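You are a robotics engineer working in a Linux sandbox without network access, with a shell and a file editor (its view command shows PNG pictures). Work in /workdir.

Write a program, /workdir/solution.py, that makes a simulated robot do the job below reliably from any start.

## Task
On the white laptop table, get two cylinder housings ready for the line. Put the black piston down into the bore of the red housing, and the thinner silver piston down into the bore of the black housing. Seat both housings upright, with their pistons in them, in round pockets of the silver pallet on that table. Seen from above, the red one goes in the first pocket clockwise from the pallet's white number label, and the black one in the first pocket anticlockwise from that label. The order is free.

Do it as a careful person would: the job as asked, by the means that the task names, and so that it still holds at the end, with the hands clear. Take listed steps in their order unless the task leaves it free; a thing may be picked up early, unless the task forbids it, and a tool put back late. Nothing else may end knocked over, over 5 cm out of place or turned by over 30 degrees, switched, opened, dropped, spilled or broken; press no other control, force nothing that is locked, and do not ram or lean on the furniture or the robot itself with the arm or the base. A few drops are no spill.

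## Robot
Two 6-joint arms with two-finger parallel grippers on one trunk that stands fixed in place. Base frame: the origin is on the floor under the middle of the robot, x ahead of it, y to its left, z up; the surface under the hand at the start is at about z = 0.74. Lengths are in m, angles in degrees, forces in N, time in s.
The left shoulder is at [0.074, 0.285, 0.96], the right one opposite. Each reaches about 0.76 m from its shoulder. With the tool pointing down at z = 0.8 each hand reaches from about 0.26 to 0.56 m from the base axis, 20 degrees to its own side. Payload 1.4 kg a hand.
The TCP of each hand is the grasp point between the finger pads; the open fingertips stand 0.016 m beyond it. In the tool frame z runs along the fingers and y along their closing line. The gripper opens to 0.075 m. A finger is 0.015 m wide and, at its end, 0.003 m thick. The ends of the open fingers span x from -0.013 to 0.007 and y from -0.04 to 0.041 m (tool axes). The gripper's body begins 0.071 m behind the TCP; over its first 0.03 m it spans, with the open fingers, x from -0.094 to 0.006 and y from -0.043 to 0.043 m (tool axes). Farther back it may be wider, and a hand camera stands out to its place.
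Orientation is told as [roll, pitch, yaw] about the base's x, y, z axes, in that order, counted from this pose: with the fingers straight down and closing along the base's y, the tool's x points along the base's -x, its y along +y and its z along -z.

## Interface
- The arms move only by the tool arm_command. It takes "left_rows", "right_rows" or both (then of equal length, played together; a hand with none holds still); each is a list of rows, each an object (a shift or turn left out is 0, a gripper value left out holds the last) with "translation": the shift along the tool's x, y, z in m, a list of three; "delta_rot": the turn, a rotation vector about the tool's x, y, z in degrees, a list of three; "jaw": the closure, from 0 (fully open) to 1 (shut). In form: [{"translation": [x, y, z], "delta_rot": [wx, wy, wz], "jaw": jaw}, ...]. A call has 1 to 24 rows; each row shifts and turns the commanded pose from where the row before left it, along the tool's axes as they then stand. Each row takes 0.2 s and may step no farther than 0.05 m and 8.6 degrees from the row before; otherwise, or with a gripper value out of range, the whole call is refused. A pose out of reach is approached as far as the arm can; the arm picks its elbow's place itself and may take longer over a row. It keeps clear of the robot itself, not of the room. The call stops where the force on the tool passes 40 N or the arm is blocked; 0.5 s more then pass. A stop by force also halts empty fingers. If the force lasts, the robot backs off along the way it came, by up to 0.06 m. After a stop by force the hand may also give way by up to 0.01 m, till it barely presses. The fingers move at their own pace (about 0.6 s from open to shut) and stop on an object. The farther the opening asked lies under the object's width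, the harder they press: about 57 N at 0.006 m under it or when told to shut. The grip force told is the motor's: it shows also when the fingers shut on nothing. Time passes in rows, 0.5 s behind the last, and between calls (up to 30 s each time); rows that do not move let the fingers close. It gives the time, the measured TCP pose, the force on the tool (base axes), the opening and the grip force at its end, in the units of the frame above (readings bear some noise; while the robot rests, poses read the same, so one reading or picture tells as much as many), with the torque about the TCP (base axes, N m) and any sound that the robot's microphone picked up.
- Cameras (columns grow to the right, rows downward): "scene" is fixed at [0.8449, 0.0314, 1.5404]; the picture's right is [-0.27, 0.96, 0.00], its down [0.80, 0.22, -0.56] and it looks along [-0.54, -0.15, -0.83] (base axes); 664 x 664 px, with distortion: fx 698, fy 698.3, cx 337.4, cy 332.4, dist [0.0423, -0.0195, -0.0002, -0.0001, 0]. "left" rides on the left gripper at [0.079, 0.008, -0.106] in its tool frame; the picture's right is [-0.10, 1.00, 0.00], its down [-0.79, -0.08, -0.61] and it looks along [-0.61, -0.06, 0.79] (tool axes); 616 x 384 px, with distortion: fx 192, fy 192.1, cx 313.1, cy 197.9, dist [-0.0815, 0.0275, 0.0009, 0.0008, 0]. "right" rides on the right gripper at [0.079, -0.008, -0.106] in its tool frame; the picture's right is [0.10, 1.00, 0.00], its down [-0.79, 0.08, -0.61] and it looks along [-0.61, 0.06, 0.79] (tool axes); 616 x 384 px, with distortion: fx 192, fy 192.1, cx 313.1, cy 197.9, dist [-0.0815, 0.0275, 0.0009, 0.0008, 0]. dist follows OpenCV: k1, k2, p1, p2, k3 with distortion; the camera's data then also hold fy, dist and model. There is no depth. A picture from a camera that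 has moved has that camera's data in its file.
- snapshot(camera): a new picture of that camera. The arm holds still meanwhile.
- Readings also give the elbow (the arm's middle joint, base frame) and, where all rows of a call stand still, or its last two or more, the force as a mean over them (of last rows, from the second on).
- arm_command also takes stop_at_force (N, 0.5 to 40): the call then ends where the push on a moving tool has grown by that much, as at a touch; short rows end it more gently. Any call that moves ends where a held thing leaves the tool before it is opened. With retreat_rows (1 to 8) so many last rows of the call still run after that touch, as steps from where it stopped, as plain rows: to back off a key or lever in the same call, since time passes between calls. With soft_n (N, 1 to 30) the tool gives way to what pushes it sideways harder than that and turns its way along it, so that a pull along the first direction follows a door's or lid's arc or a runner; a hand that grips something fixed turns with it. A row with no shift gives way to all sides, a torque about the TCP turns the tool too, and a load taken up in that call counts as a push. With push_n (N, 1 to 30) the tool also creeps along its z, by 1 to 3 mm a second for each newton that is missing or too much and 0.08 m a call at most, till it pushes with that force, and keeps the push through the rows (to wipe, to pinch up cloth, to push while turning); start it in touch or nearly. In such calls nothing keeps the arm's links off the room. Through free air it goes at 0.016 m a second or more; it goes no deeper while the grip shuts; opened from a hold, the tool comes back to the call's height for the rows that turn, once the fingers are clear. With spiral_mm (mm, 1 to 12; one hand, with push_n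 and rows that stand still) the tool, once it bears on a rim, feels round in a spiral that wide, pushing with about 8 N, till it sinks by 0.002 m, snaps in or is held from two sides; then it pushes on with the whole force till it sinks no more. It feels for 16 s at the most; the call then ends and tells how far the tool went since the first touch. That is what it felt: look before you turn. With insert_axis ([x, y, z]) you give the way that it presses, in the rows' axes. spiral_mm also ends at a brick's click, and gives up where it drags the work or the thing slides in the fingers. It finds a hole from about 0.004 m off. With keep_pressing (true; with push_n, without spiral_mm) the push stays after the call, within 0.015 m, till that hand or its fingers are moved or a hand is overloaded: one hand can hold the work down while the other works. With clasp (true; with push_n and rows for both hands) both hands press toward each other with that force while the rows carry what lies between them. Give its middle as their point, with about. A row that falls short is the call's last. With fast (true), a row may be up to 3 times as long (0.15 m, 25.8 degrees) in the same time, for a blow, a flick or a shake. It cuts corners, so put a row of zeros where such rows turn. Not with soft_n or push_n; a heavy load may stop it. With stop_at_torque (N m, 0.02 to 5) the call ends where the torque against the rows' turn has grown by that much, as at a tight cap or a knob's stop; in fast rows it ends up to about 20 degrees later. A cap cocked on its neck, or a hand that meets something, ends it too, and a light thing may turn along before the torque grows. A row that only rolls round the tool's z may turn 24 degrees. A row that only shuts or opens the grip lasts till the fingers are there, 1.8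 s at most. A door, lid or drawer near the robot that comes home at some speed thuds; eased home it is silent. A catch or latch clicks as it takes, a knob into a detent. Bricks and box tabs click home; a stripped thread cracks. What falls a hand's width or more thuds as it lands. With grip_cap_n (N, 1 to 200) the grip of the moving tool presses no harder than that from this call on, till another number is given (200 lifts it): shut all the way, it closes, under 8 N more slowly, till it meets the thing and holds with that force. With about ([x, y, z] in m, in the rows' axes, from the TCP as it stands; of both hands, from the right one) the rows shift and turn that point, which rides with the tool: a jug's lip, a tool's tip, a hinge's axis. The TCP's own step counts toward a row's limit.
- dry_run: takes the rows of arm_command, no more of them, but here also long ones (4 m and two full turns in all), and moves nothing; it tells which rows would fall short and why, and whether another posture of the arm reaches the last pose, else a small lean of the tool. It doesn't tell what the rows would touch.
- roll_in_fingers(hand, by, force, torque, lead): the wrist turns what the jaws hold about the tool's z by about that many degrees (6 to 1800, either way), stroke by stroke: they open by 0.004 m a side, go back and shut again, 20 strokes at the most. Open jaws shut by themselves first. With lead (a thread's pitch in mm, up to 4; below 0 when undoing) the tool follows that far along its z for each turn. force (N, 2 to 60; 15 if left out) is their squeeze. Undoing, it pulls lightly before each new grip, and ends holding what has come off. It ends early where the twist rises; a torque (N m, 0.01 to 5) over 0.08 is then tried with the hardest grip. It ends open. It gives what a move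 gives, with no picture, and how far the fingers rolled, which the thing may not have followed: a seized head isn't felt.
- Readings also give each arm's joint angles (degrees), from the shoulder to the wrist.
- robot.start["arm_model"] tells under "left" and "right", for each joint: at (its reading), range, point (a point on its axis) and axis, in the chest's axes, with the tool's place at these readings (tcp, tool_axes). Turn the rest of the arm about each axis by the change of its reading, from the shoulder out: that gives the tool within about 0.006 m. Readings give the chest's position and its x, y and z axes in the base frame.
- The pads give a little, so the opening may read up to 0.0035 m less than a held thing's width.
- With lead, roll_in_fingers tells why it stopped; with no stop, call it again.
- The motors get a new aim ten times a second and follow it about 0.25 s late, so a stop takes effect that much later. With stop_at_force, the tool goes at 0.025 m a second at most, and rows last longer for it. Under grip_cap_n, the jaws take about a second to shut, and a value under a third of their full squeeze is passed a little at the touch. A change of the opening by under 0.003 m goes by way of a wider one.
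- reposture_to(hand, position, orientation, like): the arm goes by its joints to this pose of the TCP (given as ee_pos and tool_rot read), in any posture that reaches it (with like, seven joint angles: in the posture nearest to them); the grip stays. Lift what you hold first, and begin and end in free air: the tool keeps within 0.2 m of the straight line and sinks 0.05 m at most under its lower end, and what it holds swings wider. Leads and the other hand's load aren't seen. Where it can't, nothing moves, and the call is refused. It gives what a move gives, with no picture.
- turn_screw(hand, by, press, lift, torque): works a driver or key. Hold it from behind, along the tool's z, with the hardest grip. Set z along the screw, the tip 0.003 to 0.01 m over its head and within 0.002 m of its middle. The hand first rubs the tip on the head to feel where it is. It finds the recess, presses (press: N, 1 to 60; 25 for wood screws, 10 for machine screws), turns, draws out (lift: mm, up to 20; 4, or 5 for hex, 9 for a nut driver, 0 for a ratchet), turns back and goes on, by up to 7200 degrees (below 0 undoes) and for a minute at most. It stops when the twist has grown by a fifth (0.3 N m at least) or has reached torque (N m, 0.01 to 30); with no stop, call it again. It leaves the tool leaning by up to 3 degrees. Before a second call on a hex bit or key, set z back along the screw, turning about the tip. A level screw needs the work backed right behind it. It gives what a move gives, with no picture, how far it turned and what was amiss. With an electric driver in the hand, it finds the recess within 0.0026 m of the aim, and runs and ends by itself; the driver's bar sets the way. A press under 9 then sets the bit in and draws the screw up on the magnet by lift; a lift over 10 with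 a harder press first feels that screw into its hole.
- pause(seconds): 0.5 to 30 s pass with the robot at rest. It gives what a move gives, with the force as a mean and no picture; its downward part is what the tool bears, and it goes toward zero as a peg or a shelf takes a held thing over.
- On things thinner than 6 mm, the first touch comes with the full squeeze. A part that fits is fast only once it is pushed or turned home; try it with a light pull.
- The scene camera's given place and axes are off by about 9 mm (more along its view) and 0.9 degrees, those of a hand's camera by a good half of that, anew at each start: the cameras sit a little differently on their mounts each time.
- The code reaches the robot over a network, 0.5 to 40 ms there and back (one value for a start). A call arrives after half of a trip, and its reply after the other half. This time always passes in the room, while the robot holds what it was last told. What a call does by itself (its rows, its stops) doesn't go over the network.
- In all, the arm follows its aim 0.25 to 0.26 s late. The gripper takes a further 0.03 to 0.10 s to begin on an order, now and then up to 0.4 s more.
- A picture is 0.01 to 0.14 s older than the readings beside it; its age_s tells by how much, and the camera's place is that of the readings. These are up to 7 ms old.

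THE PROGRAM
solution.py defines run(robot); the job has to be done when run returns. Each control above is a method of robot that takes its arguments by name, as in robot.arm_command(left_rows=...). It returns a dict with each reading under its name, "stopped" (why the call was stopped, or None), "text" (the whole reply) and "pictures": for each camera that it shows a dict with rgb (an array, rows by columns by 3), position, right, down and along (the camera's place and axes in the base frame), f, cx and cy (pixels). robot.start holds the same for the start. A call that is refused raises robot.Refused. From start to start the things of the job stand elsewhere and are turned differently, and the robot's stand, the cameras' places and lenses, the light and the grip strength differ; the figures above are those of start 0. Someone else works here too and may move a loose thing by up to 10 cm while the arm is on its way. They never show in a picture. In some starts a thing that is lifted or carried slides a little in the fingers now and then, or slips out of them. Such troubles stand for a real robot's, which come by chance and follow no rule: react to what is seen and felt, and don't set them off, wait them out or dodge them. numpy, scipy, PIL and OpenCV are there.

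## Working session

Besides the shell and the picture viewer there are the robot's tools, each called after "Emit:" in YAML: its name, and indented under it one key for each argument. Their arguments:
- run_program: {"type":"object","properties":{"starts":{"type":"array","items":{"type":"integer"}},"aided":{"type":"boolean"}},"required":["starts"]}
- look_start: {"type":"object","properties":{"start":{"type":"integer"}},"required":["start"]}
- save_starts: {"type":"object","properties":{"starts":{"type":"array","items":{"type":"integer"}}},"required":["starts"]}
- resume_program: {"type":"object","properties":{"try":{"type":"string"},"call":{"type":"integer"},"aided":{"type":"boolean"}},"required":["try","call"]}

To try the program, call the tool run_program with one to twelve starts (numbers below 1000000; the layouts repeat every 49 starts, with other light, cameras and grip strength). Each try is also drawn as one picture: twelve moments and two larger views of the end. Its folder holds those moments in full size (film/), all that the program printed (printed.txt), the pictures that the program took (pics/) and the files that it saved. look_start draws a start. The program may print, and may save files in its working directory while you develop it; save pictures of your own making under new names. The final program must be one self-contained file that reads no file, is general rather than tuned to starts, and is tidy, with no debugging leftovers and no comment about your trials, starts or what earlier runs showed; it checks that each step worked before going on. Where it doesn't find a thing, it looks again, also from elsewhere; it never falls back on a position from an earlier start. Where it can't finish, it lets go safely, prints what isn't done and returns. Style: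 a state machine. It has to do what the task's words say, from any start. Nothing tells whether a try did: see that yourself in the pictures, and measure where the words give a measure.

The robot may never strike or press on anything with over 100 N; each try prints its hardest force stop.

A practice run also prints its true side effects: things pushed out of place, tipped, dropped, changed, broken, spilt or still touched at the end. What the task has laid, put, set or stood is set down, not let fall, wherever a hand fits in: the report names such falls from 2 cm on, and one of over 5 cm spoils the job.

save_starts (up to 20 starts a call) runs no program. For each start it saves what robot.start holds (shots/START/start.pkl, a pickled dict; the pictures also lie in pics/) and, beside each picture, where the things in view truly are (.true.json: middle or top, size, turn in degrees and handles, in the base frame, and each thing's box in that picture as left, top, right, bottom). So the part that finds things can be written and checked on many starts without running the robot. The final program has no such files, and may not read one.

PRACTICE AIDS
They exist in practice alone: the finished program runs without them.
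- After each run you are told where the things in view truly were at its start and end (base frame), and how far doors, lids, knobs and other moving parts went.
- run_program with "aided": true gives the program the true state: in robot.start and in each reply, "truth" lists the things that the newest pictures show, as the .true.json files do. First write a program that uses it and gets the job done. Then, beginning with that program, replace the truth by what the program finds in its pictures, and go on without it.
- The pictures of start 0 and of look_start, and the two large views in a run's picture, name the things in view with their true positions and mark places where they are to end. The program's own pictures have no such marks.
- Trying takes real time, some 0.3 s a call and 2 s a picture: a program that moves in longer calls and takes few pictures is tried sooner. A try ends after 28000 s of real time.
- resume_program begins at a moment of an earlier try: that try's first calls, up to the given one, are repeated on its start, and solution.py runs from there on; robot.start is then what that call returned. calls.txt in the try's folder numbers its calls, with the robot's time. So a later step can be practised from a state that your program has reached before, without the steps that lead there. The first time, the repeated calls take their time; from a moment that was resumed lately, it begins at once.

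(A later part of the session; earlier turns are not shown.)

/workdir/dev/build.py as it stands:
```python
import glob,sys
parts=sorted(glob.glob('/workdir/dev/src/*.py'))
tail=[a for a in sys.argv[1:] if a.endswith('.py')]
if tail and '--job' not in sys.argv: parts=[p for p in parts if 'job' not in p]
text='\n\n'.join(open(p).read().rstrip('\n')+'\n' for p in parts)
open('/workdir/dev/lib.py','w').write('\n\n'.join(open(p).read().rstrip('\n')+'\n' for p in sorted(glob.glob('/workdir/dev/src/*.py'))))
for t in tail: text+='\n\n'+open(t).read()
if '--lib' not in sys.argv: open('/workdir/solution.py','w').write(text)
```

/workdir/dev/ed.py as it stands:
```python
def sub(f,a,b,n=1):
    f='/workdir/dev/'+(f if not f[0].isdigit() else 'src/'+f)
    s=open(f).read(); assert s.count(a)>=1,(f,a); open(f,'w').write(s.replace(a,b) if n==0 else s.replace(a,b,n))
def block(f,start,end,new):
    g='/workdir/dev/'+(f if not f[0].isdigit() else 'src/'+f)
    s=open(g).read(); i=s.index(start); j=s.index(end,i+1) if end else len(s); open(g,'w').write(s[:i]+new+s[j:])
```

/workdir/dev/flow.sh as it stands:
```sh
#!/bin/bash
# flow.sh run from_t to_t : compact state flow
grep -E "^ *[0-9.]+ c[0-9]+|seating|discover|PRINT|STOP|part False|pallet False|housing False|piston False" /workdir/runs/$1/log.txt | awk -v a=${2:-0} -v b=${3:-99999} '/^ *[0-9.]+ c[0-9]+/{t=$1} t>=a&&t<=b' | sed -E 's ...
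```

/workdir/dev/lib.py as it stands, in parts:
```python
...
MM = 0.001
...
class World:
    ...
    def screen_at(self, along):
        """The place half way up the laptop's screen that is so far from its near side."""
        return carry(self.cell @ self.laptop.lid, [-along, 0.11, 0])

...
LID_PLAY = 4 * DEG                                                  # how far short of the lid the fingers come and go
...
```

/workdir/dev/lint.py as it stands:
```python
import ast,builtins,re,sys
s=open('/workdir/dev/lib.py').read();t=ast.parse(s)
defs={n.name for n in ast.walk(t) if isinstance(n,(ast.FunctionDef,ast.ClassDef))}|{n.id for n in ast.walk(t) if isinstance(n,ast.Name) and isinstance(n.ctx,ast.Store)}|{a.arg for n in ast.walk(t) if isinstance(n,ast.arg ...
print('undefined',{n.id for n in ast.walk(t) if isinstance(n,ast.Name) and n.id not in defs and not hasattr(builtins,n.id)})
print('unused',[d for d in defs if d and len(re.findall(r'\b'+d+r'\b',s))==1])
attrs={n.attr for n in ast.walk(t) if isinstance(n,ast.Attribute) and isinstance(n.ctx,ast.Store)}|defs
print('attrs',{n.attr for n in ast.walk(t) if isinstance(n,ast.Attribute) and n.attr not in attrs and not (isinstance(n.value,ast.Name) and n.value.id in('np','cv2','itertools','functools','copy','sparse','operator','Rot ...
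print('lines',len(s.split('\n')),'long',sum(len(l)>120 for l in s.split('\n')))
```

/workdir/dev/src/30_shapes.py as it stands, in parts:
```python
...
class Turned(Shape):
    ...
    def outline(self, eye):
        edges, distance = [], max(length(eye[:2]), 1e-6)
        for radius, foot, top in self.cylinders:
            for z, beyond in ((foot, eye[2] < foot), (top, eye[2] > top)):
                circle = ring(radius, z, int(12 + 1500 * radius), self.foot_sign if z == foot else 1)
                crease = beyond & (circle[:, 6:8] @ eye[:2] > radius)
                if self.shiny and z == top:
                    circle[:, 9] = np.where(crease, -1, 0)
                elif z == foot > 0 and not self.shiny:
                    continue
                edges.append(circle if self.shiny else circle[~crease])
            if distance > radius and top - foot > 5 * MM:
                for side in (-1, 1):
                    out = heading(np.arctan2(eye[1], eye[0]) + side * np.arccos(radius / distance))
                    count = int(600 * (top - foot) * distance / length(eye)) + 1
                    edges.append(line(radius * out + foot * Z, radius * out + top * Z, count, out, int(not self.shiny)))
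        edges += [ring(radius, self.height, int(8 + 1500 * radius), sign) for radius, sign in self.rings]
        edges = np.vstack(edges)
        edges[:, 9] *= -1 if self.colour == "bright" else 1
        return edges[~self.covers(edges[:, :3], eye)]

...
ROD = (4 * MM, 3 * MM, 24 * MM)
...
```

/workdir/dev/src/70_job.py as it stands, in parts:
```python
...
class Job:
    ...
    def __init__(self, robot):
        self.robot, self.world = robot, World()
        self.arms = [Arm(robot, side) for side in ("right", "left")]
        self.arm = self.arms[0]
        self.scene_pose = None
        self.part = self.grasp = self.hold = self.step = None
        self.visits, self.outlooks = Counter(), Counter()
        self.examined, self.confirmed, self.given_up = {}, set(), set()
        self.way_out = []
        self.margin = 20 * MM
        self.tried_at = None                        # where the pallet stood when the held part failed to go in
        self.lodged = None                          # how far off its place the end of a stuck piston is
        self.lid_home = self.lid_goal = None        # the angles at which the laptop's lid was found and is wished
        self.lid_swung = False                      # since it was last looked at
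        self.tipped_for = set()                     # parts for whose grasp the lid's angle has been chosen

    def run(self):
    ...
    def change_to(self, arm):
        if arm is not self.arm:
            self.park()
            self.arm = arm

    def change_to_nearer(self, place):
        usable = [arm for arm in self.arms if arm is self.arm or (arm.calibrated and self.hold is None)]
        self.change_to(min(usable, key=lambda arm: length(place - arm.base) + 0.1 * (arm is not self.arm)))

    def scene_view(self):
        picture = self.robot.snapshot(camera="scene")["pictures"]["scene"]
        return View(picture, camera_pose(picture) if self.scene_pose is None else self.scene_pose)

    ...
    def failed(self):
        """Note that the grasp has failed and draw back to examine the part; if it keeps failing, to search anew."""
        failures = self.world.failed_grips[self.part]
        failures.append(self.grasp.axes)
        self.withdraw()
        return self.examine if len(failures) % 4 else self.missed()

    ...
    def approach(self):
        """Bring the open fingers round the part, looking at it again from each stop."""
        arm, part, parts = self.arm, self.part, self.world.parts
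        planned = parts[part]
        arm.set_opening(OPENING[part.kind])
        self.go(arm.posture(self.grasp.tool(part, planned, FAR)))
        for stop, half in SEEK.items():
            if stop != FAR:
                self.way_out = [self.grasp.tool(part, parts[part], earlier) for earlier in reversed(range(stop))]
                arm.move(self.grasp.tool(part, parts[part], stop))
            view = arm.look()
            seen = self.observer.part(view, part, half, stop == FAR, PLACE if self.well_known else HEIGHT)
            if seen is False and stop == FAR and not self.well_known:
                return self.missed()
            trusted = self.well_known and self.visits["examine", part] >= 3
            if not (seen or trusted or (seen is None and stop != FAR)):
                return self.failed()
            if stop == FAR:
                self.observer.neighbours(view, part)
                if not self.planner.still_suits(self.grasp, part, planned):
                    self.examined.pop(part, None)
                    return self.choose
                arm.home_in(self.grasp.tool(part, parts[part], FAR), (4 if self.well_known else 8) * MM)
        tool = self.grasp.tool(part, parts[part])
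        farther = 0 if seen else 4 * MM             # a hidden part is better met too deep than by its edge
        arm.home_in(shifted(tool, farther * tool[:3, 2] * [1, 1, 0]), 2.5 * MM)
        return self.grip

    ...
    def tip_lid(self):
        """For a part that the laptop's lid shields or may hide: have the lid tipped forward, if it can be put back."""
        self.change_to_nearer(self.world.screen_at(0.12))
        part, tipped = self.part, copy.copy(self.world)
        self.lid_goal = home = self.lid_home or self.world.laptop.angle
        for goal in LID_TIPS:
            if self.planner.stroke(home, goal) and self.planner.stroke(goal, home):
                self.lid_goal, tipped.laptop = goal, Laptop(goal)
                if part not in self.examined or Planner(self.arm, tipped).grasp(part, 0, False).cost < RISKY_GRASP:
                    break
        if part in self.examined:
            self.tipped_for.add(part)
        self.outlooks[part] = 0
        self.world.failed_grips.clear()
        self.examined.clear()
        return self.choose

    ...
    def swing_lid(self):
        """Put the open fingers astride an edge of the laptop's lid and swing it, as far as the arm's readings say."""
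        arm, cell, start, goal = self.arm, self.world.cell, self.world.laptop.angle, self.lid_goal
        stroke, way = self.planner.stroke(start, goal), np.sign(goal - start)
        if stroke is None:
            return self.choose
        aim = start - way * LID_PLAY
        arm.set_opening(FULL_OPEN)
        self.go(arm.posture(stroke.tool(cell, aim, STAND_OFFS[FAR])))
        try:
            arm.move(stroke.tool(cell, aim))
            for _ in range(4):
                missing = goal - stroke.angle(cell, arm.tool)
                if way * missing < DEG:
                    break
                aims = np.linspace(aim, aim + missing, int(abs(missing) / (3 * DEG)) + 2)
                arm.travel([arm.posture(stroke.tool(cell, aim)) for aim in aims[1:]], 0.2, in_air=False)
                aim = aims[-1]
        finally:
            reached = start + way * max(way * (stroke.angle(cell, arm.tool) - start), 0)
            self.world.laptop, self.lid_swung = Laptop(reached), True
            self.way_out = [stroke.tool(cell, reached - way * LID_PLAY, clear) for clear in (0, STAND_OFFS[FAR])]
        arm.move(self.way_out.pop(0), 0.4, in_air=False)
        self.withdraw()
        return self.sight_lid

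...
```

```bash
cd /workdir/dev; cat > /tmp/e.py <<'E'
from ed import *
sub('30_shapes.py','''        edges[:, 9] *= -1 if self.colour == "bright" else 1
''','''        if self.colour == "bright":
            edges[:, 9] *= np.where(edges[:, 2] > ROD[1] + 0.1 * MM, 0, -1)     # its rod may stand before anything
''')
sub('70_job.py','''        self.lid_swung = False                      # since it was last looked at
''','''        self.lid_swung = False                      # since it was last looked at
        self.lid_arm = None                         # the arm that has swung it
''')
sub('70_job.py','''        self.change_to_nearer(self.world.screen_at(0.12))
''','''        self.change_to_lid_arm()
''',0)
sub('70_job.py','''    def scene_view(self):
''','''    def change_to_lid_arm(self):
        if self.lid_arm is None:
            self.change_to_nearer(self.world.screen_at(0.12))
        else:
            self.change_to(self.lid_arm)

    def scene_view(self):
''')
sub('70_job.py','''        aim = start - way * LID_PLAY
''','''        self.lid_arm, aim = arm, start - way * LID_PLAY
''')
sub('70_job.py','''                    self.examined.pop(part, None)
                    return self.choose
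''','''                    self.examined.pop(part, None)
                    return self.choose if self.visits["approach", part] % 5 else self.failed()
''')
E
PYTHONPATH=.:$PYTHONPATH python /tmp/e.py; python build.py dbg.py --job; python lint.py | tail -1; for s in 619 630 599 593 605 634 600; do echo "== $s"; ./flow.sh 058_start$s | cut -c1-1500; grep -c "short by" ../runs/058_start$s/log.txt; done; awk '/c126 sight_lid/{f=1} /c145 swing/{f=0} f' ../runs/058_start626/log.txt | cut -c1-200; python cmds.py 058_start626 236 264
```

```text
lines 2496 long 0
== 619
0 survey None r|disc True [626.8 -287.2 740. ] 0|disc True [492.5 -110.3 746.7] 20|disc no|disc True [766.1 -126.6 740. ] 0|disc True [499.8 -288.6 740. ] 0|disc no|7 choose None r|7 calibrate bh r|52 choose bh r|52 approach bh r|70 grip bh r|73 lift bh r|76 carry bh r|76 put_aside bh r|87 choose bh r|87 approach bh r|98 grip bh r|101 lift bh r|104 carry bh r|112 align bh r|118 land bh r|120 slide bh r|126 release bh r|129 inspect bh r|seating 0.95 TRUE [0. 1. 12.] t0|131 choose bh r|131 approach rh r|146 grip rh r|149 lift rh r|152 carry rh r|159 align rh r|166 land rh r|167 slide rh r|172 release rh r|175 inspect rh r|seating 0.56 TRUE [1. 0. 12.] t0|179 choose rh r|179 approach sp r|198 grip sp r|203 lift sp r|207 carry sp r|214 align sp r|221 land sp r|222 slide sp r|228 release sp r|231 inspect sp r|seating 0.91 TRUE [-1. 1. 12.] t0|233 choose sp r|233 examine bp r|240 choose bp r|240 approach bp r|266 grip bp r|STOP/SOUND stopped in row 1 (right hand): the held thing left the tool; the commanded pose is now the measurone [] [8.0, 2.7, -2.3]|PRINT grip: stopped in row 1 (right hand): the held thing left the tool; the commanded pose is now the measurone|268 recover bp r|278 choose bp r|278 examine bp r|282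 choose bp r|282 approach bp r|307 grip bp r|312 lift bp r|318 carry bp r|323 align bp r|333 land bp r|335 slide bp r|340 release bp r|343 inspect bp r|seating 0.87 TRUE [0. 0. 12.] t0|348 choose bp r|348 inspect sp r|seating 0.90 TRUE [0. 1. 12.] t0|352 choose sp r|352 
4
== 630
0 survey None r|disc True [651.3 -112.7 740. ] 0|disc True [590.9 -290.7 740. ] 0|disc no|disc True [733.1 -61.4 740. ] 0|disc no|disc True [532.5 -361.2 759.9] 90|disc True [128. -114.5 752. ] 110|7 choose None r|7 calibrate bh r|48 choose bh r|48 approach bh r|64 grip bh r|67 lift bh r|71 carry bh r|78 align bh r|84 land bh r|86 slide bh r|92 release bh r|95 inspect bh r|seating 0.94 TRUE [0. 1. 12.] t0|97 choose bh r|97 approach rh r|110 grip rh r|113 lift rh r|117 carry rh r|117 put_aside rh r|131 choose rh r|131 approach rh r|140 grip rh r|143 lift rh r|146 carry rh r|152 align rh r|156 land rh r|158 slide rh r|164 release rh r|167 inspect rh r|seating 0.65 TRUE [1. 1. 12.] t0|169 choose rh r|169 examine sp r|178 search sp r|disc no|178 search sp r|disc no|182 search sp r|disc no|194 search sp r|disc no|204 search sp r|disc True [525.6 -387. 740. ] 0|212 choose sp r|212 examine sp r|218 choose sp r|218 tip_lid sp r|218 choose sp r|218 sight_lid sp r|226 swing_lid sp r|255 sight_lid sp r|264 choose sp r|264 approach sp r|291 grip sp r|296 lift sp r|299 carry sp r|314 align sp r|319 land sp r|321 slide sp r|327 release sp r|329 inspect sp r|seating 0.87 TRUE [-1. 0. 12.] t0|332 choose sp r|332 examine bp r|336 choose bp r|336 approach bp r|351 grip bp r|355 lift bp r|362 carry bp r|366 align bp r|371 land bp r|373 slide bp r|379 release bp r|382 inspect bp r|seating 0.58 TRUE [-1. -1. 12.] t0|387 choose bp r|387 inspect sp r|seating 0.81 TRUE [-1. 0. 12.] t0|390 choose sp 
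1
== 599
0 survey None r|disc True [661.1 -229.7 740. ] 0|disc True [527.7 -72.9 740. ] 0|disc True [551.1 -334.7 740. ] 0|disc True [728.4 -164.2 740. ] 0|disc True [519. -229.3 740. ] 0|7 choose None r|7 calibrate rh r|34 choose rh r|34 approach rh r|54 grip rh r|57 lift rh r|60 carry rh r|67 align rh r|74 carry rh r|76 align rh r|85 land rh r|86 slide rh r|92 release rh r|96 inspect rh r|seating 0.76 TRUE [0. -1. 12.] t0|98 choose rh r|98 approach bh r|110 grip bh r|113 lift bh r|117 carry bh r|121 align bh r|128 land bh r|129 slide bh r|135 release bh r|138 inspect bh r|seating 0.53 TRUE [1. 1. 12.] t0|140 choose bh r|140 approach bp r|part False |158 examine bp r|part False |160 search bp r|disc True [741.6 -110.3 740. ] 0|160 choose bp r|160 examine bp r|164 choose bp r|164 approach bp r|185 grip bp r|189 lift bp r|195 carry bp r|200 align bp r|207 land bp r|210 slide bp r|215 align bp r|222 land bp r|224 slide bp r|228 release bp r|237 inspect bp r|seating 0.79 TRUE [1. -1. 12.] t0|240 choose bp r|240 approach sp r|258 grip sp r|262 lift sp r|265 carry sp r|271 align sp r|282 land sp r|284 slide sp r|291 release sp r|305 inspect sp r|seating 0.49 TRUE [0. 0. 12.] t0|307 choose sp r|307 inspect bp r|seating 0.78 TRUE [1. -1. 12.] t0|310 choose bp r|310 finish None r|PRINT Done: both hs are in their pockets, each with its p.|
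2
== 593
0 survey None r|disc True [537.7 -334.7 740. ] 0|disc True [476.9 -143.4 758.2] 66|disc True [535.2 -417.8 740. ] 0|disc True [665.4 -172.2 740. ] 0|disc no|disc no|8 choose None r|8 calibrate bh r|36 choose bh r|36 examine bh r|42 choose bh r|42 approach bh r|53 grip bh r|56 lift bh r|60 carry bh r|63 align bh r|71 land bh r|73 slide bh r|79 release bh r|82 inspect bh r|seating 0.63 TRUE [1. 1. 12.] t0|86 choose bh r|86 approach rh r|part False |94 search rh r|disc True [608.1 -306.2 740. ] 0|94 choose rh r|94 approach rh r|103 grip rh r|106 lift rh r|109 carry rh r|117 align rh r|123 land rh r|125 slide rh r|129 release rh r|133 inspect rh r|seating 0.50 TRUE [1. 1. 12.] t0|136 choose rh r|136 approach bp r|157 grip bp r|162 lift bp r|165 carry bp r|172 align bp r|175 land bp r|177 slide bp r|182 release bp r|185 inspect bp r|seating 0.60 TRUE [-1. 0. 12.] t0|189 choose bp r|189 search sp r|disc True [465.7 -469.1 740. ] 0|197 choose sp r|197 examine sp r|211 choose sp r|211 tip_lid sp r|211 choose sp r|211 sight_lid sp r|226 swing_lid sp r|256 sight_lid sp r|264 choose sp r|264 approach sp r|289 grip sp r|293 lift sp r|297 carry sp r|307 align sp r|319 land sp r|321 slide sp r|326 release sp r|329 inspect sp r|seating 0.62 TRUE [-1. 0. 12.] t0|331 choose sp r|331 inspect bp r|seating 0.62 TRUE [-1. 0. 12.] t0|335 choose bp r|335 sight_lid None r|343 swing_lid None r|372 sight_lid None r|380 choose None r|380 finish None r|PRINT Done: both hs are in their pockets, each with
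1
== 605
0 survey None r|disc True [535.6 -278.7 740. ] 0|disc True [476.6 -251.2 740. ] 0|disc True [527.5 -370.1 740. ] 0|disc True [629.7 -299.2 740. ] 0|disc no|disc no|8 choose None r|8 calibrate bh r|43 choose bh r|43 approach bh r|55 grip bh r|58 lift bh r|62 carry bh r|68 align bh r|77 land bh r|79 slide bh r|86 release bh r|89 inspect bh r|seating 0.76 TRUE [1. 0. 12.] t0|93 choose bh r|93 approach rh r|106 grip rh r|110 lift rh r|113 carry rh r|118 align rh r|120 land rh r|123 slide rh r|129 release rh r|132 inspect rh r|seating 0.78 TRUE [0. 1. 12.] t0|136 choose rh r|136 approach bp r|153 grip bp r|159 lift bp r|162 carry bp r|169 align bp r|171 land bp r|173 slide bp r|178 release bp r|181 inspect bp r|seating 0.68 TRUE [-1. 0. 12.] t0|183 choose bp r|183 search sp r|disc no|193 search sp r|disc no|198 search sp r|disc no|203 search sp r|disc no|214 search sp r|disc True [483.9 -416.5 740. ] 0|223 choose sp r|223 examine sp r|227 choose sp r|227 tip_lid sp r|227 choose sp r|227 sight_lid sp r|234 swing_lid sp r|261 sight_lid sp r|271 choose sp r|271 approach sp r|300 grip sp r|305 lift sp r|309 carry sp r|321 align sp r|330 land sp r|331 slide sp r|338 release sp r|341 inspect sp r|seating 0.44 TRUE [-1. 0. 12.] t0|343 choose sp r|343 inspect bp r|seating 0.69 TRUE [-1. 0. 12.] t0|348 choose bp r|348 sight_lid None r|356 swing_lid None r|385 sight_lid None r|393 choose None r|393 finish None r|PRINT Done: both hs are in their pockets, each with its p.|
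0
== 634
0 survey None r|disc True [617.1 -335.8 740. ] 0|disc True [372.5 -185. 740. ] 0|disc True [548.2 -406.9 740. ] 0|disc True [705.2 -212.8 740. ] 0|disc no|disc True [515.4 -478. 740. ] 0|8 choose None r|8 calibrate rh r|37 choose rh r|37 approach rh r|52 grip rh r|55 lift rh r|58 carry rh r|66 align rh r|71 land rh r|73 slide rh r|79 release rh r|82 inspect rh r|seating 0.48 TRUE [1. 1. 12.] t0|83 choose rh r|83 approach bh r|96 grip bh r|99 lift bh r|103 carry bh r|109 align bh r|112 land bh r|113 slide bh r|120 release bh r|123 inspect bh r|seating 0.64 TRUE [1. 0. 12.] t0|127 choose bh r|127 approach bp r|144 grip bp r|148 lift bp r|152 carry bp r|158 align bp r|162 land bp r|164 slide bp r|171 release bp r|173 inspect bp r|seating 0.50 TRUE [0. -1. 12.] t0|177 choose bp r|177 examine sp r|187 choose sp r|187 tip_lid sp r|187 choose sp r|187 sight_lid sp r|196 swing_lid sp r|227 sight_lid sp r|235 choose sp r|235 approach sp r|253 grip sp r|258 lift sp r|261 carry sp r|275 align sp r|282 land sp r|283 slide sp r|290 release sp r|293 inspect sp r|seating 0.52 TRUE [0. -1. 12.] t0|294 choose sp r|294 inspect bp r|seating 0.58 TRUE [0. -1. 12.] t0|298 choose bp r|298 sight_lid None r|309 swing_lid None r|338 sight_lid None r|349 choose None r|349 finish None r|PRINT Done: both hs are in their pockets, each with its p.|
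0
== 600
0 survey None r|disc True [578.1 -334.5 740. ] 0|disc True [473.2 -127. 759.9] 90|disc True [555.8 -407.1 740. ] 0|disc True [652.5 -259.6 740. ] 0|disc True [565.1 -234.8 740. ] 0|7 choose None r|7 calibrate rh r|33 choose rh r|33 approach rh r|49 grip rh r|52 lift rh r|55 carry rh r|61 align rh r|64 land rh r|65 slide rh r|71 release rh r|75 inspect rh r|seating 0.60 TRUE [-1. 0. 12.] t0|76 choose rh r|76 examine bh r|90 choose bh r|90 approach bh r|109 grip bh r|112 lift bh r|116 carry bh r|125 align bh r|127 land bh r|129 slide bh r|133 release bh r|136 inspect bh r|seating 0.58 TRUE [1. 0. 12.] t0|141 choose bh r|141 approach bp r|156 grip bp r|160 lift bp r|164 carry bp r|169 align bp r|176 land bp r|177 slide bp r|184 release bp r|189 inspect bp r|seating 0.66 TRUE [-1. -1. 12.] t0|191 choose bp r|191 approach sp r|203 grip sp r|207 lift sp r|210 carry sp r|215 align sp r|222 land sp r|223 slide sp r|229 release sp r|232 inspect sp r|seating 0.63 TRUE [0. -1. 12.] t0|234 choose sp r|234 inspect bp r|seating 0.65 TRUE [-1. -1. 12.] t0|239 choose bp r|239 finish None r|PRINT Done: both hs are in their pockets, each with its p.|
0
 231.6 c126 sight_lid silver piston l w12.6 q[-6. 52. 68. 12. -3. -3.] cpu43
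    look 32 left
    correct sup 0.89 ev 128 dev [-6.  -6.8  3.3] offs [ 2.6 -0.3  0.8  3.6  2.1  1.9 22.8  9.4]
    lid True 124.3 cell moved [ 3.1  0.9 -1.1] [('laptop lid', 125.1, [0.906, 0.146, 0.869], None)]
 236.1 c128 swing_lid silver piston l w12.6 q[-11.  31.  72.  23.  -3.  -3.] cpu43
    stroke angle 133.7 [-0.6, 4.0, 1.5] off [21.   6.6  0.3]
    PRINT swing_lid: something holds the arm back
 249.4 c133 recover silver piston l w75.0 q[  3.  77.  37. -15.  20.  -6.] cpu44
    anchored None
    PRINT recover: something holds the arm back
 253.4 c137 recover silver piston l w75.0 q[  2.  77.  38. -15.  20.  -6.] cpu44
    anchored None
    anchored None
 263.8 c143 choose silver piston l w75.0 q[  4.  51.  83. -37.  24.  -5.] cpu44
 263.8 c143 sight_lid silver piston l w75.0 q[  4.  51.  83. -37.  24.  -5.] cpu44
    look 33 left
    correct sup 0.86 ev 138 dev [-0.5 -1.7 -0.8] offs [ 2.5 -0.3  0.8  3.6  2.1  1.9 22.9  9.6]
    lid True 134.7 cell moved [ 0.2  0.9 -0.6] [('laptop lid', 135.0, [0.92, 0.157, 0.855], None)]
127 sight_lid 12 236.1 [5.2, -1.3, 0.2] [0.628, 0.1962, 1.0146] 0.0126
129 swing_lid 1 237.1 [-2.8, -0.2, -1.9] [0.6277, 0.1964, 1.0147] 0.0126
130 swing_lid 1 238.2 [-0.2, 0.3, -1.4] [0.6278, 0.1963, 1.015] 0.075
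131 swing_lid 20 242.8 [-7.4, -0.9, 1.0] [0.7539, 0.2702, 0.9209] 0.075
132 swing_lid 24 248.1 [-18.1, 2.3, 2.3] [0.8055, 0.2727, 0.8981] 0.075
133 swing_lid 4 249.4 [-0.6, 4.0, 1.5] [0.8073, 0.2729, 0.8987] 0.075
135 recover 1 251.0 [15.4, 0.9, -3.8] [0.805, 0.2765, 0.8871] 0.075
136 recover 1 251.7 [8.1, 0.7, -0.8] [0.8049, 0.277, 0.8866] 0.075
137 recover 6 253.4 [-12.9, 1.1, -0.7] [0.8045, 0.2674, 0.8881] 0.075
139 recover 1 254.9 [11.9, 0.4, -1.7] [0.801, 0.2712, 0.8708] 0.075
140 recover 1 255.6 [8.6, 1.0, -3.2] [0.801, 0.2712, 0.8705] 0.075
141 recover 23 260.7 [7.7, 0.2, -2.4] [0.7496, 0.2714, 0.9075] 0.075
142 recover 9 263.1 [6.1, -0.3, -1.4] [0.7237, 0.2693, 0.9261] 0.075
```

```bash
cd /workdir/dev; python build.py; python lint.py | tail -1; cp ../solution.py bak/solution_clean_059.py; cp -r src bak/src_059; grep -c "truth\|pickle" ../solution.py
```

```text
lines 2496 long 0
2
```

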